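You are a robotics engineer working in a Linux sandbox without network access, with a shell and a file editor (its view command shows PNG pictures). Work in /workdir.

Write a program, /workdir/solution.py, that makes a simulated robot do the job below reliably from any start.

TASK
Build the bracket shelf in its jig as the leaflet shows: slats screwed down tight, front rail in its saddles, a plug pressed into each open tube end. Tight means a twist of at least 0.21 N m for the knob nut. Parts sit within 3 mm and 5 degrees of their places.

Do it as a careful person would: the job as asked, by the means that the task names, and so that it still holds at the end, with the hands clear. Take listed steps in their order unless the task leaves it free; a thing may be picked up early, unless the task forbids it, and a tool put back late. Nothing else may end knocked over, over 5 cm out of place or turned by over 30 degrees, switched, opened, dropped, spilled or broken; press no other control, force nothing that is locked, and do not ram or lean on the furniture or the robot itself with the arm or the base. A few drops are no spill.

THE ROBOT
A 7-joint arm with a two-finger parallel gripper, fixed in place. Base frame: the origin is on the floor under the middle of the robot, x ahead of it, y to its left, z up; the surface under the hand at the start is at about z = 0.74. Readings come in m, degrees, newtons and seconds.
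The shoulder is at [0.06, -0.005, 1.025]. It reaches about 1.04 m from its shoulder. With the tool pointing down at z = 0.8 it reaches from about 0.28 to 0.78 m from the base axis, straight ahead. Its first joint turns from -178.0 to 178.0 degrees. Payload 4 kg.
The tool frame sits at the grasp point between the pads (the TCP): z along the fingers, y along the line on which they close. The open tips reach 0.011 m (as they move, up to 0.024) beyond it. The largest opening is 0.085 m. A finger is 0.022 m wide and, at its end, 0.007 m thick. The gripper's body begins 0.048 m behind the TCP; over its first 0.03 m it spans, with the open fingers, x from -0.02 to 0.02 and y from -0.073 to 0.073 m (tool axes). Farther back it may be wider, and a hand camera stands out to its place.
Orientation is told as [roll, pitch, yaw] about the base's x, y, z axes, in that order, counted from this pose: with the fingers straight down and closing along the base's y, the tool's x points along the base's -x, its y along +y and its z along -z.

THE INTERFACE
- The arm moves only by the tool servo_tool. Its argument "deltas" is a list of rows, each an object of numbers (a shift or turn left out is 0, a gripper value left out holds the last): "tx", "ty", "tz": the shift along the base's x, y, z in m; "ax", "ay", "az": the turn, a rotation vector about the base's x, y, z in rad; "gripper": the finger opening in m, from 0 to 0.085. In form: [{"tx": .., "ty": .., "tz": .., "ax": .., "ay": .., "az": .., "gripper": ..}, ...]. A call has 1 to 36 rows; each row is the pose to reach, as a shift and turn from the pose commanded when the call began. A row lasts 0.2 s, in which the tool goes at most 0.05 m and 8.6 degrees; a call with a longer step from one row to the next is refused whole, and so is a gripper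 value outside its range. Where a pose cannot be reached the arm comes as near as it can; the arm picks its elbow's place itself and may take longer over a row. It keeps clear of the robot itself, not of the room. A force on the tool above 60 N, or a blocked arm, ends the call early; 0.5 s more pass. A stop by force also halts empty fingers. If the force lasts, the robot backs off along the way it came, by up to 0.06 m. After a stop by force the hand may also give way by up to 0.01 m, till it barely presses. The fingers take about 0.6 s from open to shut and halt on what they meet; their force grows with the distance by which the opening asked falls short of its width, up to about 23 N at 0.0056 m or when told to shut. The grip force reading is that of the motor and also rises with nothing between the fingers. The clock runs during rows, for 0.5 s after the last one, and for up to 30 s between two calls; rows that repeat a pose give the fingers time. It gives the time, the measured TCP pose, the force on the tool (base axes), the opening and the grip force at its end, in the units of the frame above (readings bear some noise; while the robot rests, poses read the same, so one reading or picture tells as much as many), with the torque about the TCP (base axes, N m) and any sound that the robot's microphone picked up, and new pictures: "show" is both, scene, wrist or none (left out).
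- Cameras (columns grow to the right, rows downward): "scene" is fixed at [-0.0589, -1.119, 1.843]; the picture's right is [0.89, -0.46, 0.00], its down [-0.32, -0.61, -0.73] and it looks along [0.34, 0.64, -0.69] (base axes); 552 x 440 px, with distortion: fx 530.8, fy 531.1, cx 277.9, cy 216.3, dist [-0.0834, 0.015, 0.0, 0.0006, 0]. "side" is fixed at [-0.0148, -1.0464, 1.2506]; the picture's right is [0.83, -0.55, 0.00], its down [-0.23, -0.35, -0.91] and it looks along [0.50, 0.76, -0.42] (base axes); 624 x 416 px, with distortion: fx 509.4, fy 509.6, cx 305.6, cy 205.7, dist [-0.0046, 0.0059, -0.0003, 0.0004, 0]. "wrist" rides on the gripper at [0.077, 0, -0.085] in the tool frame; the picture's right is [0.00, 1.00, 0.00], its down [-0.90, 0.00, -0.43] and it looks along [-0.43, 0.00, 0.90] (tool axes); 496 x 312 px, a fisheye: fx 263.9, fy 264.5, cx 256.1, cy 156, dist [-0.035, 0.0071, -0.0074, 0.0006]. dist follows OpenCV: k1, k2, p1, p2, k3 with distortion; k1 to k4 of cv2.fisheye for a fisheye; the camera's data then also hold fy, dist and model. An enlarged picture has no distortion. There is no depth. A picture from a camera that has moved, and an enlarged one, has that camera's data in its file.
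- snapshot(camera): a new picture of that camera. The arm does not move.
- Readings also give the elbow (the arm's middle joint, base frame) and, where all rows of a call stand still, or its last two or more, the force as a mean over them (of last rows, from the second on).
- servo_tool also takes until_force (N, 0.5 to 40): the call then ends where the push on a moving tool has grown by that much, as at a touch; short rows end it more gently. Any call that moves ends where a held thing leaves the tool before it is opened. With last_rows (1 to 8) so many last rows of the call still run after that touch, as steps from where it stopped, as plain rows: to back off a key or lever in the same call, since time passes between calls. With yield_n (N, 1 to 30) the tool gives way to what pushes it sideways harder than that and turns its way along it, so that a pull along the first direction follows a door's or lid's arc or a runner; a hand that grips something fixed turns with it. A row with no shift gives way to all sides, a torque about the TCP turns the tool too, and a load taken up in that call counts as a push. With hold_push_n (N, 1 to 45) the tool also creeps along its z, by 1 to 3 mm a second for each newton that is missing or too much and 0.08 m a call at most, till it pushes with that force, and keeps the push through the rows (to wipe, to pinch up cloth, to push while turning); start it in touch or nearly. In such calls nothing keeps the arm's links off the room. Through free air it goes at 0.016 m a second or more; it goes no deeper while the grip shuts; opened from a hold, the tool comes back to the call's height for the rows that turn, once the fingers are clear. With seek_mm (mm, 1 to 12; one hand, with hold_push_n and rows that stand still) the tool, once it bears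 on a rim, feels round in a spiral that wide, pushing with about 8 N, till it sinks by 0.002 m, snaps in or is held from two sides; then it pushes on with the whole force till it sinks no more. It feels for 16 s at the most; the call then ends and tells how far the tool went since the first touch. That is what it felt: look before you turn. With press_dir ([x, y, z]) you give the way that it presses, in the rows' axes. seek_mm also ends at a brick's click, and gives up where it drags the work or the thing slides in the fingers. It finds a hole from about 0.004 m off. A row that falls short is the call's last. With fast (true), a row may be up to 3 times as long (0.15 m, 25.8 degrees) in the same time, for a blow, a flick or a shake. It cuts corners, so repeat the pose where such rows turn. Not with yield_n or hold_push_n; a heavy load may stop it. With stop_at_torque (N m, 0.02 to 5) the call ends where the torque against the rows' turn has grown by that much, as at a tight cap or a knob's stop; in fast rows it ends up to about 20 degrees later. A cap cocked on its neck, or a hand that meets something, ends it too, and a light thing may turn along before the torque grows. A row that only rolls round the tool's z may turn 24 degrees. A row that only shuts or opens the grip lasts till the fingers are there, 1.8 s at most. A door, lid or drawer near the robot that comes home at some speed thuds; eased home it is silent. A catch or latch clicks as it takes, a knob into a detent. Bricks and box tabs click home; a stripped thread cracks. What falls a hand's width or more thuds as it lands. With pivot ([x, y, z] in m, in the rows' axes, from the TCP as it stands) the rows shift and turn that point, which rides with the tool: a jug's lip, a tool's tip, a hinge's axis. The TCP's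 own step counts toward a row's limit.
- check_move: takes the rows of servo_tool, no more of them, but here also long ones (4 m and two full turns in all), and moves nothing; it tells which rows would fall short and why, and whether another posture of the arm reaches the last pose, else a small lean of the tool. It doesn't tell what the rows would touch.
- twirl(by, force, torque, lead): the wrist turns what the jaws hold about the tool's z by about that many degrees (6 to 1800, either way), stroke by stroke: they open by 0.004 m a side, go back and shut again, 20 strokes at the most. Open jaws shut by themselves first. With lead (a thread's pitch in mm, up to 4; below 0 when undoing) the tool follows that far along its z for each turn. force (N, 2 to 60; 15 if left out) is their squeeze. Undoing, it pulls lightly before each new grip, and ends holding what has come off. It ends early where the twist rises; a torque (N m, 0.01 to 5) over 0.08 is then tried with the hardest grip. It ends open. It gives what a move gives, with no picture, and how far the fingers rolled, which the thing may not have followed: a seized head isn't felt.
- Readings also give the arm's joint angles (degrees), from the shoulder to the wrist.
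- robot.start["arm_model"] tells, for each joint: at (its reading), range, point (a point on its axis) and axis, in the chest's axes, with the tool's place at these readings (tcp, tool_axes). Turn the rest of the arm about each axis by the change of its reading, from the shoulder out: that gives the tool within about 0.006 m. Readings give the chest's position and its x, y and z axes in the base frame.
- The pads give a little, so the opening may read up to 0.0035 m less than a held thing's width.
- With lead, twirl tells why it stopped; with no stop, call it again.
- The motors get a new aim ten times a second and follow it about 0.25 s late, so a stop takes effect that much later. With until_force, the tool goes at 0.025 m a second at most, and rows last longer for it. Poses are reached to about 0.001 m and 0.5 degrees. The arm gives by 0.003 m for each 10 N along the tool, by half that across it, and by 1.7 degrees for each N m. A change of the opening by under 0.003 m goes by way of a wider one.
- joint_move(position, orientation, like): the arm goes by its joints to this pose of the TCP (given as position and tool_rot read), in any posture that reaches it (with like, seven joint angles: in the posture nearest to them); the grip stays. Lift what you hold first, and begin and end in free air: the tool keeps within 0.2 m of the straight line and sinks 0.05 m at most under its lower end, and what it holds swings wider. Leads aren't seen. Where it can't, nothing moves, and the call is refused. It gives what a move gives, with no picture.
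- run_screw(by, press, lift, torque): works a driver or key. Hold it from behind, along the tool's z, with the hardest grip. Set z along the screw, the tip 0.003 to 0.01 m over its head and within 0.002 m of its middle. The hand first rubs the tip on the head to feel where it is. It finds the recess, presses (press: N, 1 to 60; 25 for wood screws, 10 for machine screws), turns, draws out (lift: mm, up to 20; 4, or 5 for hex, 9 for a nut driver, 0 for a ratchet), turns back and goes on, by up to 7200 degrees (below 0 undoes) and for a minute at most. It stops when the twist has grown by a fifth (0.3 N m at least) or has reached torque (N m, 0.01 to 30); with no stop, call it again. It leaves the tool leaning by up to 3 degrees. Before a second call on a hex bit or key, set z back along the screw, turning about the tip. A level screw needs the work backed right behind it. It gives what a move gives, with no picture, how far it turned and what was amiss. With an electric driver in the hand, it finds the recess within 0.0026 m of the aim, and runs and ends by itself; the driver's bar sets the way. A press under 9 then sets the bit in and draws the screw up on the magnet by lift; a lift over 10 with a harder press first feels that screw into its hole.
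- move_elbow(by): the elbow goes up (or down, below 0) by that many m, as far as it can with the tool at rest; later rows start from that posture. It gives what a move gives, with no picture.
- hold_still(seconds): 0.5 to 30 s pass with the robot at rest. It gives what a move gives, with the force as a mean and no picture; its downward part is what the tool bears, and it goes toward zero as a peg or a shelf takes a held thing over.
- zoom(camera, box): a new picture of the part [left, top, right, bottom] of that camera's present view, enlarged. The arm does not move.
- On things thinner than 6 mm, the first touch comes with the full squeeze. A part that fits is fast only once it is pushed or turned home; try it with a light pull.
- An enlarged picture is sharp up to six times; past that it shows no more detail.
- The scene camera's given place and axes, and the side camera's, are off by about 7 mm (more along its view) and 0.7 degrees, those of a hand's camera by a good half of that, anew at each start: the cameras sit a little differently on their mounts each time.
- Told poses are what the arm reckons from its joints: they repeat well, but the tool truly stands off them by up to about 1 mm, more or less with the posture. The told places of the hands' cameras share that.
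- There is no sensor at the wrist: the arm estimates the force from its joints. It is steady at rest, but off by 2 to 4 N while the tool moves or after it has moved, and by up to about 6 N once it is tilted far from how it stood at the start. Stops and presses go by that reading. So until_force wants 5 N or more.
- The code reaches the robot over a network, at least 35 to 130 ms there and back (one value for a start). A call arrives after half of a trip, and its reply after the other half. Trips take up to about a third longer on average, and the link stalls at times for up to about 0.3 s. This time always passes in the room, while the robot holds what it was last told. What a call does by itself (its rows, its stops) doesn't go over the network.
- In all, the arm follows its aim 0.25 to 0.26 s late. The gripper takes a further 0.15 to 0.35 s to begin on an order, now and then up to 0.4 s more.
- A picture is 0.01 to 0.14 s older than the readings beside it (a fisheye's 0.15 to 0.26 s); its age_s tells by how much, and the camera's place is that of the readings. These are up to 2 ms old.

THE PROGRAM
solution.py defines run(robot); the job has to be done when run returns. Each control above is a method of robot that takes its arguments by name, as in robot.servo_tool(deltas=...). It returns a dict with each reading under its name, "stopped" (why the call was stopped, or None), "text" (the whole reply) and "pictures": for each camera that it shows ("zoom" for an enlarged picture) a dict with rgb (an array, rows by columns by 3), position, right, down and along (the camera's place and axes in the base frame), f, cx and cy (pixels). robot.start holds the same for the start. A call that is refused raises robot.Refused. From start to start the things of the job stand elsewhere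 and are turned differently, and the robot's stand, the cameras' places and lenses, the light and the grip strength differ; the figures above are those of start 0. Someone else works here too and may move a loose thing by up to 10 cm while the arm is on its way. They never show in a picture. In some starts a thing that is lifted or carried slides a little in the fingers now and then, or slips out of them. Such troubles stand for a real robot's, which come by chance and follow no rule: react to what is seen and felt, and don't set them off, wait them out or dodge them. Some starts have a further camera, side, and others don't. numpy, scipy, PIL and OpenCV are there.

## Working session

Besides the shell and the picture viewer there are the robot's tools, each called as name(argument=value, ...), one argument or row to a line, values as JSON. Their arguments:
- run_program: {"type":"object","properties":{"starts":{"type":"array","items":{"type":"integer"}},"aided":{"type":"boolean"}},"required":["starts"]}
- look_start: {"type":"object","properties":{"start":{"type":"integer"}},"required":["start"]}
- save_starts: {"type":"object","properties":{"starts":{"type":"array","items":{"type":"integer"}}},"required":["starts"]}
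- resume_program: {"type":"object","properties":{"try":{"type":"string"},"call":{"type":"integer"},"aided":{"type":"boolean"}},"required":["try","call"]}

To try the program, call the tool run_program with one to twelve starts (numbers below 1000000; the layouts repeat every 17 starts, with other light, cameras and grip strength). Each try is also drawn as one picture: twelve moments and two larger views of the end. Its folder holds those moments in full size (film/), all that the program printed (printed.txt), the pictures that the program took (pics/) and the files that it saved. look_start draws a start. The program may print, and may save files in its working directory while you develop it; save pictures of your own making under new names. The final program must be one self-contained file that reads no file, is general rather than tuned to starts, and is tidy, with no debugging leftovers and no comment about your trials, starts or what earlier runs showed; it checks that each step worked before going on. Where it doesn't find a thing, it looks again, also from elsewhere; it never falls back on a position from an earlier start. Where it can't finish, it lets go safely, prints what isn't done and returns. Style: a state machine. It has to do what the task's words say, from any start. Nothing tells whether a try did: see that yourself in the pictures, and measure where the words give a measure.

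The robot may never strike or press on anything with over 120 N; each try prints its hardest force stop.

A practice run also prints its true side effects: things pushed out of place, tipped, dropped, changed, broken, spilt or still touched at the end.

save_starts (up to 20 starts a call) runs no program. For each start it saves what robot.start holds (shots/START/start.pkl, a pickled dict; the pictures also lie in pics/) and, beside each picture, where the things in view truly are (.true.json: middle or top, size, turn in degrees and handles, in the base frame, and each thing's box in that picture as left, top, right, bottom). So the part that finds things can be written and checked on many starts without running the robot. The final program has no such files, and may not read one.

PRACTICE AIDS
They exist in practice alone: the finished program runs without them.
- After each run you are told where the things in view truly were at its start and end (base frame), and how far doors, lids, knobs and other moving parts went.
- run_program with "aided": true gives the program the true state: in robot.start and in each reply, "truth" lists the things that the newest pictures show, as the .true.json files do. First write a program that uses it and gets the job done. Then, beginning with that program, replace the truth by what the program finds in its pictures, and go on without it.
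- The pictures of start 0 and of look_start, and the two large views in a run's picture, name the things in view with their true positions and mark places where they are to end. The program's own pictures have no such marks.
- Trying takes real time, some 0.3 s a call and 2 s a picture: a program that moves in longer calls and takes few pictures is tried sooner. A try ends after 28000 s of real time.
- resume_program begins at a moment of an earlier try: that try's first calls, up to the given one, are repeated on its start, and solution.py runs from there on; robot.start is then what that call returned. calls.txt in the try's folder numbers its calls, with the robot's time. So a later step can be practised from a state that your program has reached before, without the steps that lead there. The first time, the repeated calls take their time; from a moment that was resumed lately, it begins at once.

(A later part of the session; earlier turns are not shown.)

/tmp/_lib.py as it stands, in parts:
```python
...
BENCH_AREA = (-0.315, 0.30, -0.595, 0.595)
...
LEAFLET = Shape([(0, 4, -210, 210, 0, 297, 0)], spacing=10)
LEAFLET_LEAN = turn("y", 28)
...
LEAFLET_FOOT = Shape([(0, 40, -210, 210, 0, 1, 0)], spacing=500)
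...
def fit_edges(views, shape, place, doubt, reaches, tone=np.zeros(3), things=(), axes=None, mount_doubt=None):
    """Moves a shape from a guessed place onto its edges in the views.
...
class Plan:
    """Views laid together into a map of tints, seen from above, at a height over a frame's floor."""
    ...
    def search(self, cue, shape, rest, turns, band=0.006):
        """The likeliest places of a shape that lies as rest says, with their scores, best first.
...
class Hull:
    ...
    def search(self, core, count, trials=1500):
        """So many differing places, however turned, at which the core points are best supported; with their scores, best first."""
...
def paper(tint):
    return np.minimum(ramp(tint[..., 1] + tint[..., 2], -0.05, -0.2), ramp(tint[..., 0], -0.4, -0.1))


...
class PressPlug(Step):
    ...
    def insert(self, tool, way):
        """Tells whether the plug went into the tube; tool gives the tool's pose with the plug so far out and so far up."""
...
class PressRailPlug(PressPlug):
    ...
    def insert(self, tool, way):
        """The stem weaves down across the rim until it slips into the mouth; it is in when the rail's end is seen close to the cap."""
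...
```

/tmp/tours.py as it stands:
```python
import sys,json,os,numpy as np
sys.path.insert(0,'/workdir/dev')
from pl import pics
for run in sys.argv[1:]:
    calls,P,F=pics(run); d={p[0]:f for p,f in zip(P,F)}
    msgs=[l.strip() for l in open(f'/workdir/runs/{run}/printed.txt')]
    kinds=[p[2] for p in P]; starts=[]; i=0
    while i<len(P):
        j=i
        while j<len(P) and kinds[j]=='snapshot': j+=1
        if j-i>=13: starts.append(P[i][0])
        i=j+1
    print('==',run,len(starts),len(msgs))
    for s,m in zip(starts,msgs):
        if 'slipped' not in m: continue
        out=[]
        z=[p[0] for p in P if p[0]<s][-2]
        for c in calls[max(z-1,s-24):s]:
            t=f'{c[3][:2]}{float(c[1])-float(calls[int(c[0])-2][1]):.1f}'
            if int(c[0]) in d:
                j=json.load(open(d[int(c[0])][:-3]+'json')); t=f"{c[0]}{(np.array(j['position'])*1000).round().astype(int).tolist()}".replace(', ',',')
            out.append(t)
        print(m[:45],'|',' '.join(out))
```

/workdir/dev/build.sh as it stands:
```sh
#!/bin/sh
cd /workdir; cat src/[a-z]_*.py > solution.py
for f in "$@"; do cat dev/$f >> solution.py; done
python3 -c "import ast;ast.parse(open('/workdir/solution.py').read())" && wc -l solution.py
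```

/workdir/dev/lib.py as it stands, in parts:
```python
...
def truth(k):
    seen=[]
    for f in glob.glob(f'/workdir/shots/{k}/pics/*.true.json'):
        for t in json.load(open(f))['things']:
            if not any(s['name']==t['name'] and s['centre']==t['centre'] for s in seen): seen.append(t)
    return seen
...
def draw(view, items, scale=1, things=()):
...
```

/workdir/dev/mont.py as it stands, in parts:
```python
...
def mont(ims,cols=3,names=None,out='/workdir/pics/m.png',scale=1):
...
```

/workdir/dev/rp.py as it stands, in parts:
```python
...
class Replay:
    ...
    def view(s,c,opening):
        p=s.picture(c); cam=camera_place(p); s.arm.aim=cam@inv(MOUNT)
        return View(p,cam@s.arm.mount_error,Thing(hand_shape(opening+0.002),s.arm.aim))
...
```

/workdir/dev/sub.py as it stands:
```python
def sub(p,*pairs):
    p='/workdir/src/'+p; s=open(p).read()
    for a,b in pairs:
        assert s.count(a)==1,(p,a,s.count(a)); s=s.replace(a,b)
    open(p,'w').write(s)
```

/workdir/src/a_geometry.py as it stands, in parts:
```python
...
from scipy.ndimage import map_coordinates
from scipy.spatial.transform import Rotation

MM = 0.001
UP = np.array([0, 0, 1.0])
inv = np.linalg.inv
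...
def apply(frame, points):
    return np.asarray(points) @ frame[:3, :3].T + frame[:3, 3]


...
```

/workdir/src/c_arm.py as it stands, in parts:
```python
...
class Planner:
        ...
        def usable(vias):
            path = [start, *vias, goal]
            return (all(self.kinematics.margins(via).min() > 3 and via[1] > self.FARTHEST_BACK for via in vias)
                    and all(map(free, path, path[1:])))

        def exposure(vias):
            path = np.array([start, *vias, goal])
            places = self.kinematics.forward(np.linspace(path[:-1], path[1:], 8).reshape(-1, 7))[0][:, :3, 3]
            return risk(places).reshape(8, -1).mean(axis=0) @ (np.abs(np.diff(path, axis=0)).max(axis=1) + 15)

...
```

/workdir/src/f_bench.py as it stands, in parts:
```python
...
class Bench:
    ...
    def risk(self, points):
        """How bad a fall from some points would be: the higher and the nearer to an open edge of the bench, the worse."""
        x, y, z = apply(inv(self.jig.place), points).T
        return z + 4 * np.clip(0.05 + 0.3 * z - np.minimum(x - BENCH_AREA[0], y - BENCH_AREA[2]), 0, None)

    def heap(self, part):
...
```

```bash
cd /workdir; cat > /tmp/e.py <<'EOF'
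exec(open('/workdir/dev/sub.py').read())
sub('f_bench.py',('''        """How bad a fall from some points would be: the higher and the nearer to an open edge of the bench, the worse."""
        x, y, z = apply(inv(self.jig.place), points).T
        return z + 4 * np.clip(0.05 + 0.3 * z - np.minimum(x - BENCH_AREA[0], y - BENCH_AREA[2]), 0, None)
''','''        """How bad a fall from some points would be: by its height, and by the chance of a bounce over an open edge of the bench."""
        x, y, z = apply(inv(self.jig.place), points).T
        scatter = 0.45 * np.abs(z) + 0.01
        return z + 8 * (ndtr((BENCH_AREA[0] - x) / scatter) + ndtr((BENCH_AREA[2] - y) / scatter))
'''))
sub('a_geometry.py',('from scipy.spatial.transform import Rotation\n','from scipy.spatial.transform import Rotation\nfrom scipy.special import ndtr\n'))
EOF
python3 /tmp/e.py; grep -n "BENCH_AREA =" src/*; grep -n "risk" src/*.py | cut -c1-170; dev/build.sh; head -12 dev/lib.py | cut -c1-160; (timeout 400 python3 dev/expo.py 7 8 0 > /tmp/o1 2>&1 &  timeout 400 python3 dev/expo.py 9 10 5 > /tmp/o2 2>&1; wait); grep -v "^   " /tmp/o1 | grep -v "pick\|seat"| cut -c1-150; grep -v "^   " /tmp/o2 | grep -v "pick\|seat"| cut -c1-150
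```

```text
src/b_shapes.py:140:BENCH_AREA = (-0.315, 0.30, -0.595, 0.595)
src/c_arm.py:183:    def routes(self, start, goal, balls, things, risk):
src/c_arm.py:186:        risk tells for places of the tool how bad it would be to lose hold there; each way is bent to keep that low.
src/c_arm.py:213:            return risk(places).reshape(8, -1).mean(axis=0) @ (np.abs(np.diff(path, axis=0)).max(axis=1) + 15)
src/c_arm.py:216:            for spread in np.geomspace(15, 2, 120 if risk else 0):
src/e_motion.py:98:    def travel(self, goal, joints, things, risk):
src/e_motion.py:101:            routes = self.planner.routes(self.joints, joints, self.balls(), things, risk if self.held else None)
src/f_bench.py:136:    def risk(self, points):
src/f_bench.py:163:                options.append((self.risk(middle) + 0.3 * max(norm(middle[:2]), 0.6) - room, slide))
src/f_bench.py:220:        if joints is None or arm.travel(tools[0], joints, things, self.risk):
src/f_bench.py:225:            if arm.travel(entry, joints, things, self.risk):
2192 solution.py
import glob, pickle, json, time, sys
src = "".join(open(f).read() for f in sorted(glob.glob('/workdir/src/[a-z]_*.py')))
open('/tmp/_lib.py','w').write(src)
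exec(compile(src, '/tmp/_lib.py', 'exec'))
np.set_printoptions(precision=4, suppress=True, linewidth=170)
sys.path.insert(0,'/workdir/dev')
from mont import mont
def start(k): return pickle.load(open(f'/workdir/shots/{k}/start.pkl','rb'))
def truth(k):
    seen=[]
    for f in glob.glob(f'/workdir/shots/{k}/pics/*.true.json'):
        for t in json.load(open(f))['things']:
layout 7 sim 654 cpu 33 hits []
layout 8 sim 755 cpu 43 hits []
layout 0 sim 652 cpu 40 hits []
('arm', 'carry') [24.02  2.74]
('arm', 'down') [26.53  0.04]
('knob', 'carry') [19.95  0.23]
('knob', 'down') [1.62 0.  ]
('prep', 'down') [17.31  1.28]
('rail', 'carry') [24.05  0.3 ]
('rail', 'down') [21.99  0.  ]
('upright', 'carry') [10.89  0.03]
total [192.28   6.5 ]
layout 9 sim 619 cpu 34 hits []
layout 10 sim 643 cpu 41 hits []
layout 5 sim 631 cpu 35 hits []
('arm', 'carry') [19.12  2.25]
('arm', 'down') [24.3   0.02]
('knob', 'carry') [18.3   0.24]
('prep', 'down') [19.09  0.64]
('rail', 'carry') [21.23  0.35]
('rail', 'down') [20.21  0.  ]
('upright', 'carry') [9.73 0.02]
total [177.23   5.42]
```

```bash
cd /workdir; cat > /tmp/e.py <<'EOF'
exec(open('/workdir/dev/sub.py').read())
sub('c_arm.py',('''            for spread in np.geomspace(15, 2, 120 if risk else 0):
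                bent = np.reshape(vias or [(start + goal) / 2], (-1, 7))
                bent = list(bent + self.random.normal(0, spread, bent.shape) * (self.random.random(bent.shape) < 0.4))
                if exposure(bent) < exposure(vias) and usable(bent):
                    vias = bent
''','''            least = exposure(vias) if risk else 0
            for spread in np.geomspace(15, 2, 400 if risk else 0):
                path = [start, *vias, goal]
                if len(vias) < 3 and self.random.random() < (0.2 if vias else 1):
                    index = self.random.integers(1, len(path))
                    path.insert(index, path[index - 1] + self.random.uniform(0.2, 0.8) * (path[index] - path[index - 1]))
                index = self.random.integers(1, len(path) - 1)
                path[index] = path[index] + self.random.normal(0, spread, 7) * (self.random.random(7) < 0.5)
                if exposure(path[1:-1]) < least and usable(path[1:-1]):
                    vias, least = path[1:-1], exposure(path[1:-1])
'''))
EOF
python3 /tmp/e.py; (timeout 500 python3 dev/expo.py 7 8 0 > /tmp/o1 2>&1 &  timeout 500 python3 dev/expo.py 9 10 5 > /tmp/o2 2>&1; wait); grep -v "^   " /tmp/o1 | grep -v "pick\|seat"| cut -c1-150; grep -v "^   " /tmp/o2 | grep -v "pick\|seat"| cut -c1-150
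```

```text
layout 7 sim 650 cpu 78 hits []
layout 8 sim 756 cpu 75 hits []
layout 0 sim 643 cpu 65 hits []
('arm', 'carry') [23.25  1.92]
('arm', 'down') [25.55  0.  ]
('knob', 'carry') [20.04  0.19]
('knob', 'down') [1.62 0.  ]
('prep', 'down') [17.02  0.49]
('rail', 'carry') [24.5   0.25]
('rail', 'down') [21.57  0.  ]
('upright', 'carry') [10.64  0.02]
total [190.12   4.73]
layout 9 sim 617 cpu 75 hits []
layout 10 sim 639 cpu 74 hits []
layout 5 sim 639 cpu 62 hits []
('arm', 'carry') [20.31  1.66]
('arm', 'down') [23.04  0.  ]
('knob', 'carry') [18.8   0.17]
('prep', 'down') [17.25  0.53]
('rail', 'carry') [22.13  0.18]
('rail', 'down') [20.11  0.  ]
('upright', 'carry') [10.1   0.01]
total [177.02   4.45]
```

```bash
cd /workdir; dev/build.sh; awk 'length>140' solution.py | head; cp -r src old/src_11; cp solution.py old/solution_054.py
```

```text
2197 solution.py
```

run_program(
  starts=[79,80,81,82,83,84,85,86],
)

```text
start 79: the program ran to its end; ended at 2513 s after 1113 calls; force stops 0; side effects: none; picture: runs/054_start79/film.png
truly, at the start (base frame, m): shelf bracket middle [0.485, -0.286, 0.752], turned 168.0 degrees; shelf bracket middle [0.415, -0.382, 0.752], turned -6.0 degrees; pine slat middle [0.463, 0.265, 0.747], turned 3.0 degrees; pine slat middle [0.408, 0.353, 0.747], turned -1.0 degrees; front rail middle [0.525, 0.415, 0.752], turned 0.0 degrees; knob nut middle [0.44, -0.119, 0.75], turned -13.0 degrees; knob nut middle [0.503, -0.284, 0.75], turned -114.0 degrees; knob nut middle [0.602, -0.068, 0.75], turned -64.0 degrees; knob nut middle [0.414, -0.265, 0.75], turned -53.0 degrees; tube plug middle [0.338, 0.576, 0.758], turned -90.0 degrees; tube plug middle [0.338, 0.52, 0.758], turned -90.0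 degrees; tube plug middle [0.398, 0.576, 0.758], turned -90.0 degrees; tube plug middle [0.398, 0.52, 0.758], turned -90.0 degrees; tube plug middle [0.458, 0.576, 0.758], turned -90.0 degrees; tube plug middle [0.458, 0.52, 0.758], turned -90.0 degrees
truly, at the end (base frame, m): shelf bracket middle [0.406, 0.158, 0.866], turned -90.0 degrees; shelf bracket middle [0.406, -0.062, 0.866], turned -90.0 degrees; pine slat middle [0.464, 0.047, 0.959], turned -90.0 degrees; pine slat middle [0.382, 0.049, 0.959], turned -90.0 degrees; front rail middle [0.314, 0.048, 0.964], turned -90.0 degrees; knob nut middle [0.381, -0.062, 0.977], turned -41.0 degrees; knob nut middle [0.381, 0.158, 0.977], turned -33.0 degrees; knob nut middle [0.464, 0.158, 0.977], turned -32.0 degrees; knob nut middle [0.464, -0.062, 0.977], turned -59.0 degrees; tube plug middle [0.282, 0.158, 0.939], turned 90.0 degrees; tube plug middle [0.519, 0.157, 0.951], turned -90.0 degrees; tube plug middle [0.314, 0.186, 0.964], turned 0.0 degrees; tube plug middle [0.519, -0.062, 0.951], turned 180.0 degrees; tube plug middle [0.314, -0.09, 0.964], turned 180.0 degrees; tube plug middle [0.282, -0.061, 0.939], turned 90.0 degrees
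plug in the right arm: there is no free way for the arm
plug in the right arm: there is no free way for the arm
plug in the right arm: there is no free way for the arm
front left knob nut: the knob is no longer where it was seen

start 80: the program ran to its end; ended at 1899 s after 726 calls; force stops 0; side effects: none; picture: runs/054_start80/film.png
truly, at the start (base frame, m): shelf bracket middle [0.088, -0.613, 0.752], turned 124.0 degrees; shelf bracket middle [-0.022, -0.634, 0.752], turned -45.0 degrees; pine slat middle [0.411, -0.196, 0.747], turned -47.0 degrees; pine slat middle [0.488, -0.108, 0.747], turned -45.0 degrees; front rail middle [0.568, -0.085, 0.752], turned -47.0 degrees; knob nut middle [0.147, -0.316, 0.75], turned -36.0 degrees; knob nut middle [0.05, -0.381, 0.75], turned -151.0 degrees; knob nut middle [0.041, -0.574, 0.75], turned -165.0 degrees; knob nut middle [0.054, -0.672, 0.75], turned -110.0 degrees; tube plug middle [0.611, 0.062, 0.758], turned -135.0 degrees; tube plug middle [0.571, 0.023, 0.758], turned -135.0 degrees; tube plug middle [0.653, 0.02, 0.758], turned -135.0 degrees; tube plug middle [0.614, -0.02, 0.758], turned -135.0 degrees; tube plug middle [0.696, -0.023, 0.758], turned -135.0 degrees; tube plug middle [0.656, -0.062, 0.758], turned -135.0 degrees
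truly, at the end (base frame, m): shelf bracket middle [0.363, -0.281, 0.866], turned -135.0 degrees; shelf bracket middle [0.208, -0.437, 0.866], turned -135.0 degrees; pine slat middle [0.326, -0.399, 0.959], turned -134.0 degrees; pine slat middle [0.268, -0.34, 0.959], turned -135.0 degrees; front rail middle [0.221, -0.293, 0.964], turned -135.0 degrees; knob nut middle [0.404, -0.322, 0.977], turned -89.0 degrees; knob nut middle [0.248, -0.478, 0.977], turned -150.0 degrees; knob nut middle [0.345, -0.263, 0.977], turned -149.0 degrees; knob nut middle [0.19, -0.419, 0.977], turned -127.0 degrees; tube plug middle [0.287, -0.517, 0.951], turned 134.0 degrees; tube plug middle [0.442, -0.361, 0.951], turned -135.0 degrees; tube plug middle [0.121, -0.349, 0.939], turned 45.0 degrees; tube plug middle [0.276, -0.193, 0.939], turned 45.0 degrees; tube plug middle [0.124, -0.391, 0.964], turned -45.0 degrees; tube plug middle [0.318, -0.196, 0.964], turned -45.0 degrees
front slat: the slat slipped out of the fingers

start 81: the program ran to its end; ended at 2236 s after 912 calls; force stops 0; side effects: none; picture: runs/054_start81/film.png
truly, at the start (base frame, m): shelf bracket middle [0.196, -0.518, 0.752], turned 129.0 degrees; shelf bracket middle [0.083, -0.51, 0.752], turned -61.0 degrees; pine slat middle [0.606, -0.185, 0.747], turned -52.0 degrees; pine slat middle [0.586, -0.011, 0.747], turned -44.0 degrees; front rail middle [0.735, -0.058, 0.752], turned -50.0 degrees; knob nut middle [0.166, -0.251, 0.75], turned -6.0 degrees; knob nut middle [0.094, -0.427, 0.75], turned -149.0 degrees; knob nut middle [0.118, -0.543, 0.75], turned -137.0 degrees; knob nut middle [0.373, -0.484, 0.75], turned -146.0 degrees; tube plug middle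 [0.717, 0.168, 0.758], turned -135.0 degrees; tube plug middle [0.677, 0.129, 0.758], turned -135.0 degrees; tube plug middle [0.759, 0.126, 0.758], turned -135.0 degrees; tube plug middle [0.72, 0.086, 0.758], turned -136.0 degrees; tube plug middle [0.802, 0.083, 0.758], turned -135.0 degrees; tube plug middle [0.762, 0.044, 0.758], turned -135.0 degrees
truly, at the end (base frame, m): shelf bracket middle [0.47, -0.175, 0.866], turned -135.0 degrees; shelf bracket middle [0.314, -0.331, 0.866], turned -135.0 degrees; pine slat middle [0.432, -0.294, 0.959], turned -135.0 degrees; pine slat middle [0.374, -0.235, 0.959], turned -135.0 degrees; front rail middle [0.327, -0.187, 0.964], turned -135.0 degrees; knob nut middle [0.51, -0.216, 0.977], turned 54.0 degrees; knob nut middle [0.452, -0.157, 0.977], turned -59.0 degrees; knob nut middle [0.296, -0.313, 0.977], turned -150.0 degrees; knob nut middle [0.355, -0.371, 0.977], turned 135.0 degrees; tube plug middle [0.383, -0.087, 0.939], turned 45.0 degrees; tube plug middle [0.549, -0.255, 0.951], turned -135.0 degrees; tube plug middle [0.425, -0.09, 0.964], turned -45.0 degrees; tube plug middle [0.394, -0.41, 0.951], turned 135.0 degrees; tube plug middle [0.23, -0.285, 0.964], turned 135.0 degrees; tube plug middle [0.227, -0.243, 0.939], turned 45.0 degrees
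left bracket: the bracket is no longer where it was seen
left bracket: the bracket slipped out of the fingers
front rail: the rail slipped out of the fingers

start 82: the program ran to its end; ended at 1902 s after 740 calls; force stops 0; side effects: none; picture: runs/054_start82/film.png
truly, at the start (base frame, m): shelf bracket middle [0.075, -0.636, 0.752], turned 128.0 degrees; shelf bracket middle [-0.034, -0.656, 0.752], turned 36.0 degrees; pine slat middle [0.468, -0.245, 0.747], turned -39.0 degrees; pine slat middle [0.497, -0.112, 0.747], turned -42.0 degrees; front rail middle [0.631, -0.113, 0.752], turned -42.0 degrees; knob nut middle [0.343, -0.588, 0.75], turned 50.0 degrees; knob nut middle [0.088, -0.371, 0.75], turned 13.0 degrees; knob nut middle [0.218, -0.552, 0.75], turned 171.0 degrees; knob nut middle [0.097, -0.652, 0.75], turned -123.0 degrees; tube plug middle [0.611, 0.062, 0.758], turned -135.0 degrees; tube plug middle [0.571, 0.023, 0.758], turned -135.0 degrees; tube plug middle [0.653, 0.02, 0.758], turned -135.0 degrees; tube plug middle [0.614, -0.02, 0.758], turned -135.0 degrees; tube plug middle [0.696, -0.023, 0.758], turned -135.0 degrees; tube plug middle [0.656, -0.062, 0.758], turned -135.0 degrees
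truly, at the end (base frame, m): shelf bracket middle [0.362, -0.281, 0.866], turned -135.0 degrees; shelf bracket middle [0.208, -0.436, 0.866], turned -135.0 degrees; pine slat middle [0.326, -0.4, 0.959], turned -135.0 degrees; pine slat middle [0.268, -0.341, 0.959], turned -135.0 degrees; front rail middle [0.22, -0.294, 0.964], turned -135.0 degrees; knob nut middle [0.249, -0.477, 0.977], turned 71.0 degrees; knob nut middle [0.403, -0.322, 0.977], turned -8.0 degrees; knob nut middle [0.19, -0.418, 0.977], turned 144.0 degrees; knob nut middle [0.344, -0.263, 0.977], turned -126.0 degrees; tube plug middle [0.288, -0.516, 0.951], turned 135.0 degrees; tube plug middle [0.442, -0.361, 0.951], turned 135.0 degrees; tube plug middle [0.121, -0.349, 0.939], turned 45.0 degrees; tube plug middle [0.275, -0.194, 0.939], turned 45.0 degrees; tube plug middle [0.123, -0.391, 0.964], turned 135.0 degrees; tube plug middle [0.317, -0.196, 0.964], turned -45.0 degrees
right bracket: the bracket slipped out of the fingers

start 83: the program ran to its end; ended at 1779 s after 667 calls; force stops 0; side effects: none; picture: runs/054_start83/film.png
truly, at the start (base frame, m): shelf bracket middle [0.528, -0.28, 0.752], turned 179.0 degrees; shelf bracket middle [0.487, -0.375, 0.752], turned 0.0 degrees; pine slat middle [0.518, 0.248, 0.747], turned 1.0 degrees; pine slat middle [0.472, 0.335, 0.747], turned 4.0 degrees; front rail middle [0.494, 0.436, 0.752], turned -10.0 degrees; knob nut middle [0.443, -0.122, 0.75], turned -97.0 degrees; knob nut middle [0.671, -0.045, 0.75], turned 14.0 degrees; knob nut middle [0.315, -0.004, 0.75], turned -33.0 degrees; knob nut middle [0.528, -0.36, 0.75], turned -57.0 degrees; tube plug middle [0.388, 0.576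, 0.758], turned -90.0 degrees; tube plug middle [0.388, 0.52, 0.758], turned -90.0 degrees; tube plug middle [0.448, 0.576, 0.758], turned -90.0 degrees; tube plug middle [0.448, 0.52, 0.758], turned -90.0 degrees; tube plug middle [0.508, 0.576, 0.758], turned -90.0 degrees; tube plug middle [0.508, 0.52, 0.758], turned -90.0 degrees
truly, at the end (base frame, m): shelf bracket middle [0.455, 0.158, 0.866], turned -90.0 degrees; shelf bracket middle [0.456, -0.062, 0.866], turned -90.0 degrees; pine slat middle [0.514, 0.049, 0.959], turned -89.0 degrees; pine slat middle [0.43, 0.049, 0.959], turned -90.0 degrees; front rail middle [0.364, 0.049, 0.964], turned -90.0 degrees; knob nut middle [0.43, 0.158, 0.977], turned -71.0 degrees; knob nut middle [0.514, -0.062, 0.977], turned -36.0 degrees; knob nut middle [0.513, 0.158, 0.977], turned -10.0 degrees; knob nut middle [0.431, -0.061, 0.977], turned -82.0 degrees; tube plug middle [0.331, 0.159, 0.939], turned 90.0 degrees; tube plug middle [0.568, 0.158, 0.951], turned -90.0 degrees; tube plug middle [0.363, 0.186, 0.964], turned 0.0 degrees; tube plug middle [0.569, -0.062, 0.951], turned -180.0 degrees; tube plug middle [0.364, -0.089, 0.964], turned -180.0 degrees; tube plug middle [0.332, -0.061, 0.939], turned 90.0 degrees

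start 84: the program ran to its end; ended at 1954 s after 774 calls; force stops 0; side effects: none; picture: runs/054_start84/film.png
truly, at the start (base frame, m): shelf bracket middle [0.181, -0.644, 0.752], turned 129.0 degrees; shelf bracket middle [0.08, -0.678, 0.752], turned -45.0 degrees; pine slat middle [0.535, -0.241, 0.747], turned -45.0 degrees; pine slat middle [0.582, -0.157, 0.747], turned -51.0 degrees; front rail middle [0.651, -0.088, 0.752], turned -52.0 degrees; knob nut middle [0.307, -0.554, 0.75], turned -156.0 degrees; knob nut middle [0.211, -0.64, 0.75], turned -149.0 degrees; knob nut middle [0.132, -0.447, 0.75], turned -83.0 degrees; knob nut middle [0.144, -0.631, 0.75], turned -171.0 degrees; tube plug middle [0.717, 0.027, 0.758], turned -135.0 degrees; tube plug middle [0.677, -0.013, 0.758], turned -135.0 degrees; tube plug middle [0.759, -0.016, 0.758], turned -135.0 degrees; tube plug middle [0.72, -0.055, 0.758], turned -135.0 degrees; tube plug middle [0.802, -0.058, 0.758], turned -135.0 degrees; tube plug middle [0.762, -0.098, 0.758], turned -135.0 degrees
truly, at the end (base frame, m): shelf bracket middle [0.469, -0.316, 0.866], turned -135.0 degrees; shelf bracket middle [0.314, -0.472, 0.866], turned -135.0 degrees; pine slat middle [0.433, -0.436, 0.959], turned -134.0 degrees; pine slat middle [0.374, -0.377, 0.959], turned -135.0 degrees; front rail middle [0.327, -0.329, 0.964], turned -135.0 degrees; knob nut middle [0.451, -0.298, 0.977], turned -133.0 degrees; knob nut middle [0.355, -0.513, 0.977], turned -152.0 degrees; knob nut middle [0.509, -0.357, 0.977], turned -34.0 degrees; knob nut middle [0.296, -0.454, 0.977], turned 163.0 degrees; tube plug middle [0.393, -0.552, 0.951], turned 135.0 degrees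; tube plug middle [0.548, -0.396, 0.951], turned -135.0 degrees; tube plug middle [0.227, -0.384, 0.939], turned 45.0 degrees; tube plug middle [0.382, -0.228, 0.939], turned 45.0 degrees; tube plug middle [0.23, -0.427, 0.964], turned -45.0 degrees; tube plug middle [0.424, -0.231, 0.964], turned -45.0 degrees
left bracket: the fingers shut to 0 mm on the knob

start 85: the program ran to its end; ended at 4504 s after 2412 calls; force stops 0; side effects: bracket shelf leaflet on the floor; picture: runs/054_start85/film.png
truly, at the start (base frame, m): shelf bracket middle [0.448, -0.417, 0.752], turned 170.0 degrees; shelf bracket middle [0.38, -0.51, 0.752], turned 159.0 degrees; pine slat middle [0.396, 0.097, 0.747], turned -2.0 degrees; pine slat middle [0.446, 0.203, 0.747], turned -5.0 degrees; front rail middle [0.446, 0.283, 0.752], turned -1.0 degrees; knob nut middle [0.258, -0.121, 0.75], turned 43.0 degrees; knob nut middle [0.489, -0.468, 0.75], turned -84.0 degrees; knob nut middle [0.354, -0.455, 0.75], turned -56.0 degrees; knob nut middle [0.39, -0.541, 0.75], turned -108.0 degrees; tube plug middle [0.338, 0.426, 0.758], turned -90.0 degrees; tube plug middle [0.338, 0.37, 0.758], turned -90.0 degrees; tube plug middle [0.398, 0.426, 0.758], turned -90.0 degrees; tube plug middle [0.398, 0.37, 0.758], turned -90.0 degrees; tube plug middle [0.458, 0.426, 0.758], turned -90.0 degrees; tube plug middle [0.458, 0.37, 0.758], turned -90.0 degrees
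truly, at the end (base frame, m): shelf bracket middle [0.406, 0.008, 0.866], turned -90.0 degrees; shelf bracket middle [0.406, -0.212, 0.866], turned -90.0 degrees; pine slat middle [0.465, -0.103, 0.959], turned -90.0 degrees; pine slat middle [0.382, -0.102, 0.959], turned -90.0 degrees; front rail middle [0.314, -0.102, 0.964], turned -90.0 degrees; knob nut middle [0.381, -0.212, 0.977], turned -124.0 degrees; knob nut middle [0.464, 0.008, 0.977], turned 172.0 degrees; knob nut middle [0.464, -0.212, 0.977], turned -26.0 degrees; knob nut middle [0.381, 0.008, 0.977], turned 106.0 degrees; tube plug middle [0.519, -0.212, 0.951], turned -180.0 degrees; tube plug middle [0.519, 0.008, 0.951], turned 180.0 degrees; tube plug middle [0.282, -0.212, 0.939], turned 90.0 degrees; tube plug middle [0.282, 0.008, 0.939], turned 90.0 degrees; tube plug middle [0.314, -0.24, 0.964], turned -180.0 degrees; tube plug middle [0.314, 0.036, 0.964], turned 0.0 degrees
right bracket: the bracket slipped out of the fingers
right bracket: the bracket slipped out of the fingers
plug in the right arm: the plug slipped out of the fingers
plug in the rail's left end: the plug did not snap in
plug in the rail's left end: the plug is not seen at its place
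plug in the rail's right end: the plug slipped out of the fingers

start 86: the program ran to its end; ended at 2096 s after 836 calls; force stops 0; side effects: none; picture: runs/054_start86/film.png
truly, at the start (base frame, m): shelf bracket middle [0.137, -0.613, 0.752], turned 132.0 degrees; shelf bracket middle [0.034, -0.641, 0.752], turned 124.0 degrees; pine slat middle [0.554, -0.256, 0.747], turned -51.0 degrees; pine slat middle [0.576, -0.135, 0.747], turned -46.0 degrees; front rail middle [0.674, -0.083, 0.752], turned -46.0 degrees; knob nut middle [0.22, -0.471, 0.75], turned 143.0 degrees; knob nut middle [0.376, -0.614, 0.75], turned -169.0 degrees; knob nut middle [0.136, -0.583, 0.75], turned -138.0 degrees; knob nut middle [0.137, -0.67, 0.75], turned -122.0 degrees; tube plug middle [0.682, 0.062, 0.758], turned -135.0 degrees; tube plug middle [0.642, 0.023, 0.758], turned -133.0 degrees; tube plug middle [0.724, 0.02, 0.758], turned -135.0 degrees; tube plug middle [0.684, -0.02, 0.758], turned -135.0 degrees; tube plug middle [0.766, -0.023, 0.758], turned -135.0 degrees; tube plug middle [0.727, -0.062, 0.758], turned -135.0 degrees
truly, at the end (base frame, m): shelf bracket middle [0.433, -0.281, 0.866], turned -135.0 degrees; shelf bracket middle [0.279, -0.437, 0.866], turned -135.0 degrees; pine slat middle [0.397, -0.4, 0.959], turned -135.0 degrees; pine slat middle [0.339, -0.341, 0.959], turned -135.0 degrees; front rail middle [0.291, -0.294, 0.964], turned -135.0 degrees; knob nut middle [0.261, -0.419, 0.977], turned 125.0 degrees; knob nut middle [0.474, -0.322, 0.977], turned 161.0 degrees; knob nut middle [0.319, -0.478, 0.977], turned -157.0 degrees; knob nut middle [0.415, -0.263, 0.977], turned -101.0 degrees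; tube plug middle [0.358, -0.517, 0.951], turned 135.0 degrees; tube plug middle [0.513, -0.361, 0.951], turned -135.0 degrees; tube plug middle [0.192, -0.349, 0.939], turned 45.0 degrees; tube plug middle [0.346, -0.194, 0.939], turned 45.0 degrees; tube plug middle [0.194, -0.391, 0.964], turned 135.0 degrees; tube plug middle [0.388, -0.196, 0.964], turned -45.0 degrees
left bracket: the bracket slipped out of the fingers
front slat: the slat slipped out of the fingers
```

View /workdir/runs/054_start85/film.png

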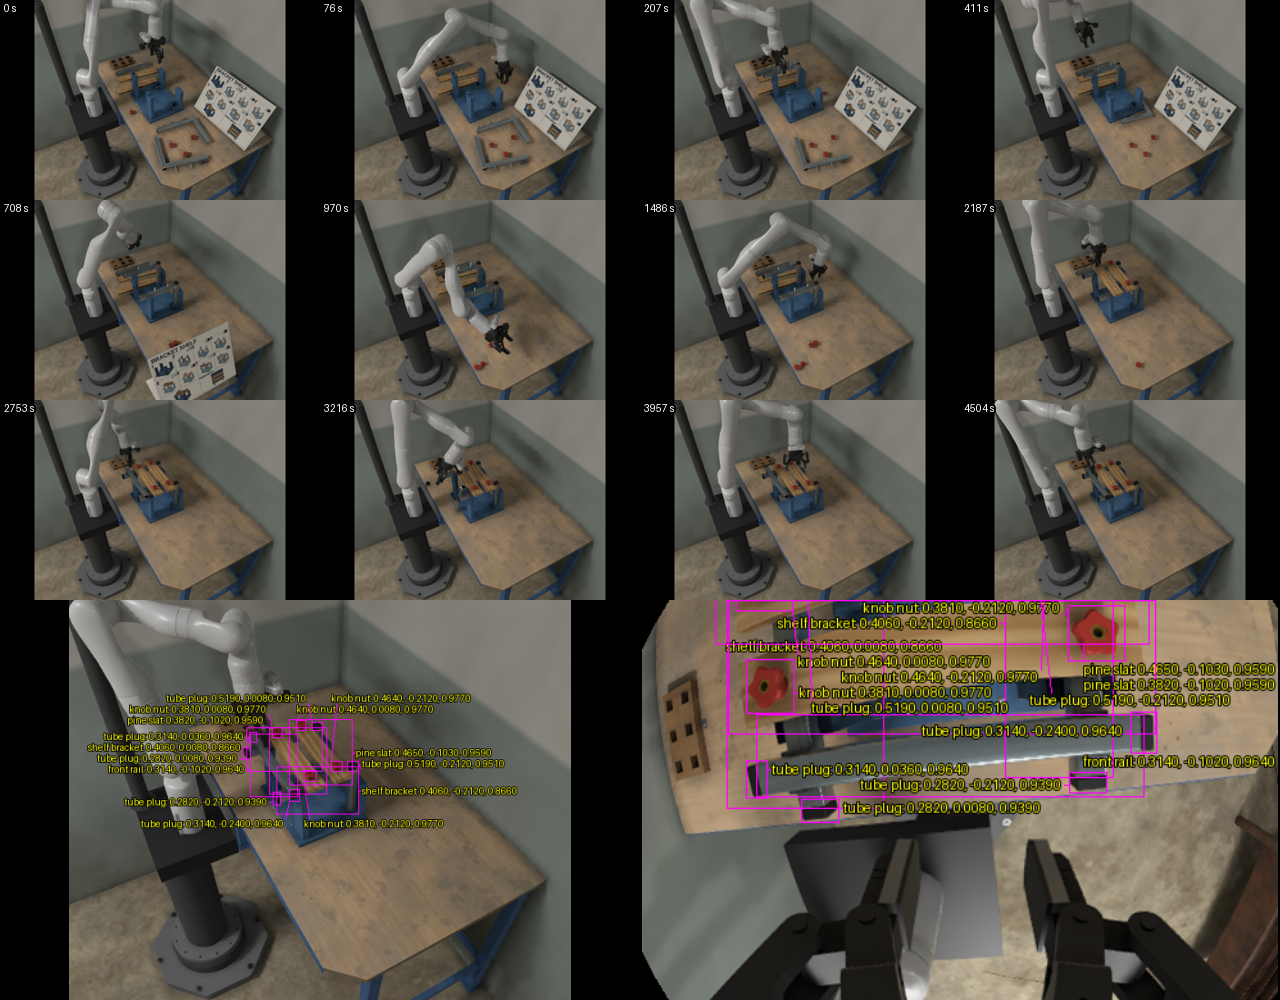

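```bash
cd /workdir; cat dev/rp.py; sed -n 135,178p src/b_shapes.py; python3 /tmp/tours.py 054_start85 | cut -c1-400
```

```text
import os
SRC=os.environ.get('SRC','src')
exec(open('/workdir/dev/lib.py').read().replace('/workdir/src/',f'/workdir/{SRC}/').replace('/tmp/_lib.py',f'/tmp/_lib{os.getpid()}.py'))
from pl import pics
class Replay:
    def __init__(s,run):
        s.run=run; s.calls,s.P,s.F=pics(run); s.d={p[0]:f for p,f in zip(s.P,s.F)}
        k=int(run.split('start')[1]); f=f'/tmp/cal_{run}.pkl'
        class R: start=globals()['start'](k%17)
        s.job=job=Job(R); s.arm,s.bench,s.finder=job.arm,job.bench,job.finder
        if not os.path.exists(f):
            s.finder.spot_jig(s.picture(1)); V=[s.view(c,0.085) for c,_,kind in s.P[1:10] if kind=='snapshot']
            s.finder.calibrate(V); s.finder.find_leaflet(V); s.finder.find_laid_out(V)
            pickle.dump((s.bench.jig.place,s.arm.mount_error,s.finder.wood,[(t.place) for t in s.bench.fixtures[3:5]],[(p.kind.name,p.place) for p in s.bench.parts]),open(f,'wb'))
        J,s.arm.mount_error,s.finder.wood,fx,parts=pickle.load(open(f,'rb')); s.bench.place_jig(J); s.J=J
        K={k.name:k for k in LAID_OUT}; s.bench.parts=[Part(K[n],p) for n,p in parts]
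        s.bench.fixtures=s.bench.fixtures[:3]+[Thing(LEAFLET,fx[0]),Thing(LEAFLET_STAND,fx[1])]+[Thing(PEDESTAL,p.place) for p in s.bench.loose(PLUGS)]
    def picture(s,c):
        p=json.load(open(s.d[c][:-3]+'json')); p['rgb']=cv2.imread(s.d[c])[...,::-1].copy(); return p
    def view(s,c,opening):
        p=s.picture(c); cam=camera_place(p); s.arm.aim=cam@inv(MOUNT)
        return View(p,cam@s.arm.mount_error,Thing(hand_shape(opening+0.002),s.arm.aim))
    def built(s,n):
        s.bench.parts=[]
        for st in s.job.steps[:n]:
            st.part=Part(st.kind,st.seat); st.part.loose=False; st.done=True; s.bench.parts.append(st.part)
        return s.job.steps[min(n,14)]

# In the jig's frame: the bench with the walls at its left and back, and the free bench top.
BENCH = Shape([(-320, 380, -600, 600, -50, 0, 0)], spacing=500)
WALLS = Shape([(-900, 500, 600, 700, -500, 900, 0), (380, 500, -900, 700, -500, 900, 0)], spacing=500)
BENCH_TILES = Shape([(x, x + 138, y, y + 148, -1, 0, 0) for x in range(-316, 300, 138) for y in range(-592, 500, 148)], spacing=500)
BENCH_AREA = (-0.315, 0.30, -0.595, 0.595)
BENCH_SPACE = (-0.33, -0.6, 0), (0.38, 0.6, 0.3)

# The leaflet's board leans back from its lower edge, on a folded stand.
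LEAFLET = Shape([(0, 4, -210, 210, 0, 297, 0)], spacing=10)
LEAFLET_LEAN = turn("y", 28)
LEAFLET_STAND = Shape([(0, 195, -210, 210, 0, 2, 0), (40, 195, -210, 210, 0, 75, 0), (80, 160, -210, 210, 75, 150, 0)], spacing=500)
LEAFLET_FOOT = Shape([(0, 40, -210, 210, 0, 1, 0)], spacing=500)

# The piece of the holder round one plug, and the dark pocket that the plug leaves in it.
PEDESTAL = Shape([(-30, 30, -30, 30, -21, 0, 0)], spacing=500)
POCKET = Shape([(-10, 10, -10, 10, -1, 0, 0)], spacing=500)

# The room that is kept clear while the bench is looked over.
UNSEEN = Shape([(-320, 390, -600, 600, 0, 250, 0)], spacing=500)


class Thing:
    """A shape at a place."""

    def __init__(self, shape, place):
        self.shape, self.place = shape, place

    @property
    def corners(self):
        return apply(self.place, self.shape.corners)

    @property
    def middle(self):
        return (self.corners.min(axis=0) + self.corners.max(axis=0)) / 2

    def distance(self, points):
        return self.shape.distance(apply(inv(self.place), points))

    def hides(self, points, eye):
        local = inv(self.place)
        return self.shape.hides(apply(local, points), apply(local, eye))


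== 054_start85 6 6
right bracket: the bracket slipped out of the | 105[521,10,1127] se1.4 jo4.0 jo3.9 se0.8 110[252,-551,950] se1.7 se2.0 se1.7 se1.8 jo3.6 se1.2 se1.2 se1.7 jo3.3 se0.8 121[264,-101,1132]
right bracket: the bracket slipped out of the | 185[182,-396,971] se9.6 jo2.6 jo2.5 jo4.4 se0.8 191[256,-555,950] se1.7 se2.2 se1.7 se1.7 jo4.7 jo2.7 jo3.0 se1.5 se1.6 jo4.1 jo4.1 se0.8 204[263,-100,1132]
plug in the right arm: the plug slipped out o | 460[507,385,917] se0.8 se2.0 se1.7 se1.7 jo7.3 jo2.2 jo3.5 jo3.5 jo2.3 se1.3 se1.3 se0.8 473[514,-188,1137] se1.5 jo3.8 jo3.7 se0.8 478[263,-100,1132]
plug in the rail's right end: the plug slippe | 1816[363,-81,1154] se0.8 1818[363,-81,1154] se2.1 jo3.3 jo3.3 se0.8 1823[321,-100,1158]
```

```bash
cd /workdir; awk '$2>400 && $2<720' runs/054_start85/calls.txt | awk '{print $1}' | sed -n '1p;$p' > /tmp/ab; python3 dev/pl.py 054_start85 $(cat /tmp/ab) | sed 's/#[0-9]* //g' | cut -c1-4000
```

```text
330 330
234:400se 235:400sn[[651,11,1182]] 236:402jo 237:405jo 238:408jo 239:411jo 240:415jo 241:416jo 242:417se 243:417sn[[360,169,1179]] 244:421jo 245:422se 246:422sn[[385,-41,1312]] 247:425jo 248:428jo 249:431jo 250:434jo 251:435se 252:435sn[[361,-370,1179]] 253:437jo 254:439jo 255:440se 256:440sn[[536,-551,1212]] 257:444jo 258:446jo 259:447se 260:447zo[[727,-133,932]] 261:452jo 262:456jo 263:457se 264:457zo[[570,-176,932]] 265:459jo 266:461jo 267:462se 268:462zo[[643,149,1034]] 269:472jo 270:475jo 271:476se 272:476zo[[570,-307,1025]] 273:480jo 274:483jo 275:484se 276:484zo[[570,-88,1025]] 277:486jo 278:488jo 279:491jo 280:492jo 281:493se 282:493zo[[274,-332,1022]] 283:510se 284:513jo 285:514se 286:514zo[[565,-310,968]] 287:516se 288:518se 289:520se 290:522se 291:526jo 292:532jo 293:536jo 294:538se 295:540se 296:542se 297:543se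 298:548jo 299:549se 300:549zo[[359,-498,1051]] 301:553jo 302:554se 303:554zo[[91,-498,1021]] 304:556jo 305:558jo 306:559se 307:559zo[[422,-388,1024]] 308:569se 309:572jo 310:573se 311:573zo[[287,-372,951]] 312:575se 313:576se 314:578se 315:579se 316:586jo 317:589jo 318:592jo 319:595jo 320:597jo 321:598se 322:598sn[[446,-332,1001]] 323:599se 324:601se 325:602se 326:603se 327:605se 328:606se 329:608jo 330:610jo 331:612jo 332:613jo 333:614se 334:614zo[[483,-239,1130]] 335:616se 336:618se 337:619se 338:621se 339:622se 340:623se 341:623sn[[495,-210,1089]] 342:624se 343:625se 344:627se 345:628se 346:629se 347:632se 348:632se 349:632zo[[520,-211,1127]] 350:634se 351:637jo 352:639jo 353:640se 354:640zo[[338,448,921]] 355:641se 356:643se 357:645se 358:646se 359:650jo 360:652jo 361:654jo 362:654se 363:654zo[[571,11,1092]] 364:656se 365:657se 366:658se 367:660se 368:661se 369:662se 370:663se 371:665se 372:665se 373:666zo[[591,10,1116]] 374:667se 375:671jo 376:672se 377:672zo[[414,426,921]] 378:673se 379:675se 380:677se 381:678se 382:682jo 383:684jo 384:687jo 385:688se 386:688zo[[519,-262,1092]] 387:688se 388:689se 389:692se 390:693se 391:693se 392:694se 393:696se 394:697se 395:697zo[[518,-286,1114]] 396:698se 397:701jo 398:705jo 399:708jo 400:710jo 401:711se 402:711zo[[398,303,931]] 403:712se 404:714se 405:716se 406:718se
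```

```bash
cd /workdir; python3 dev/pl.py 054_start85 1 1 256,272,282,286,300,303,307,311,322,334,341,386 4 400 >/dev/null
```

```text
(no output)
```

View /workdir/pics/m.png

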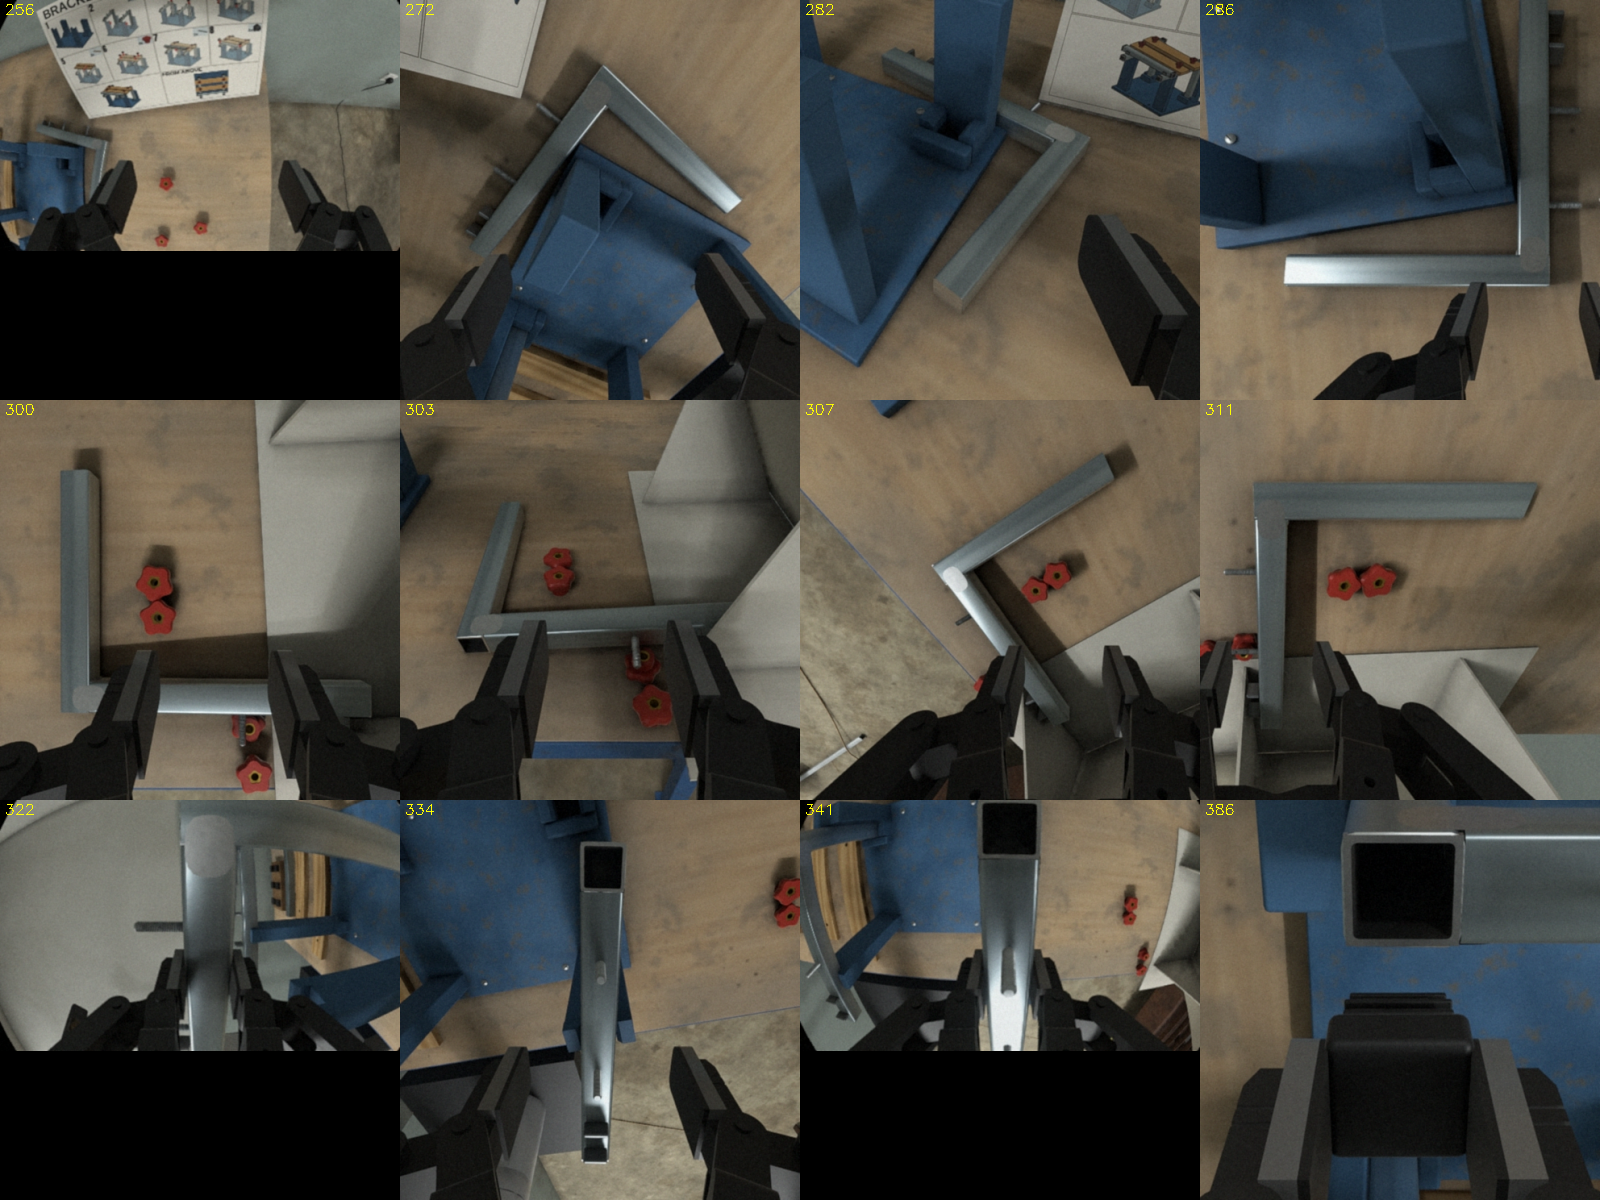

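```bash
cd /workdir; cat > /tmp/r7.py <<'EOF'
exec(open('/workdir/dev/rp.py').read())
def six(T): return np.r_[T[:3,3]*1000, np.degrees(Rotation.from_matrix(T[:3,:3]).as_rotvec())].round(1)
R=Replay('054_start85'); b=R.bench
print('J',six(R.J)); print('leaf',six(inv(R.J)@b.fixtures[3].place), b.fixtures[3].middle)
V=[R.view(c,0.085) for c,_,kind in R.P[1:10] if kind=='snapshot']
jig=b.jig; plan = Plan(V, jig.place, BENCH_AREA, 0, 0.004, [jig]); wood=R.finder.wood
feet = plan.search(lambda tint: paper(tint - wood), LEAFLET_FOOT, np.eye(4), range(-30, 31, 2), band=0.012)
for s,foot in feet[:5]:
    f=fit_edges(V, LEAFLET, foot @ LEAFLET_LEAN, (10, 10, 0, 0, 2, 3), (20, 10, 5, 3), things=[jig], axes=foot); print(round(s,2),six(inv(R.J)@foot),round(f[1],2),six(inv(R.J)@f[0]))
V=[R.view(c,0.085) for c in (256,282)]
mont([draw(v,[(LEAFLET,b.fixtures[3].place)],1.2) for v in V],2,['a','b'])
for t in truth(0):
    if 'leaf' in t['name']: print(t)
EOF
timeout 300 python3 /tmp/r7.py 2>&1 | cut -c1-250
```

```text
J [ 518.2 -100.3  739.3    0.     0.1    0.1]
leaf [ 146.7 -366.9   -0.    -1.9   27.2    7.6] [ 0.7346 -0.4576  0.87  ]
0.54 [ 149. -367.    0.    0.   -0.    6.] 0.86 [ 146.7 -366.9    0.    -1.9   27.2    7.6]
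0.46 [ 253. -351.   -0.    0.    0.    2.] 0.32 [ 263.3 -351.    -0.    -0.8   27.9    3.2]
0.45 [ 253. -399.    0.    0.    0.    2.] 0.34 [ 266.8 -401.1   -0.    -0.9   28.4    3.4]
0.38 [ 197. -355.    0.    0.   -0.   26.] 0.31 [ 201.6 -358.8    0.    -5.5   26.    23.6]
0.32 [  17. -231.   -0.    0.    0.    4.] 0.19 [  23.4 -233.1   -0.    -0.8   27.8    3.3]
```

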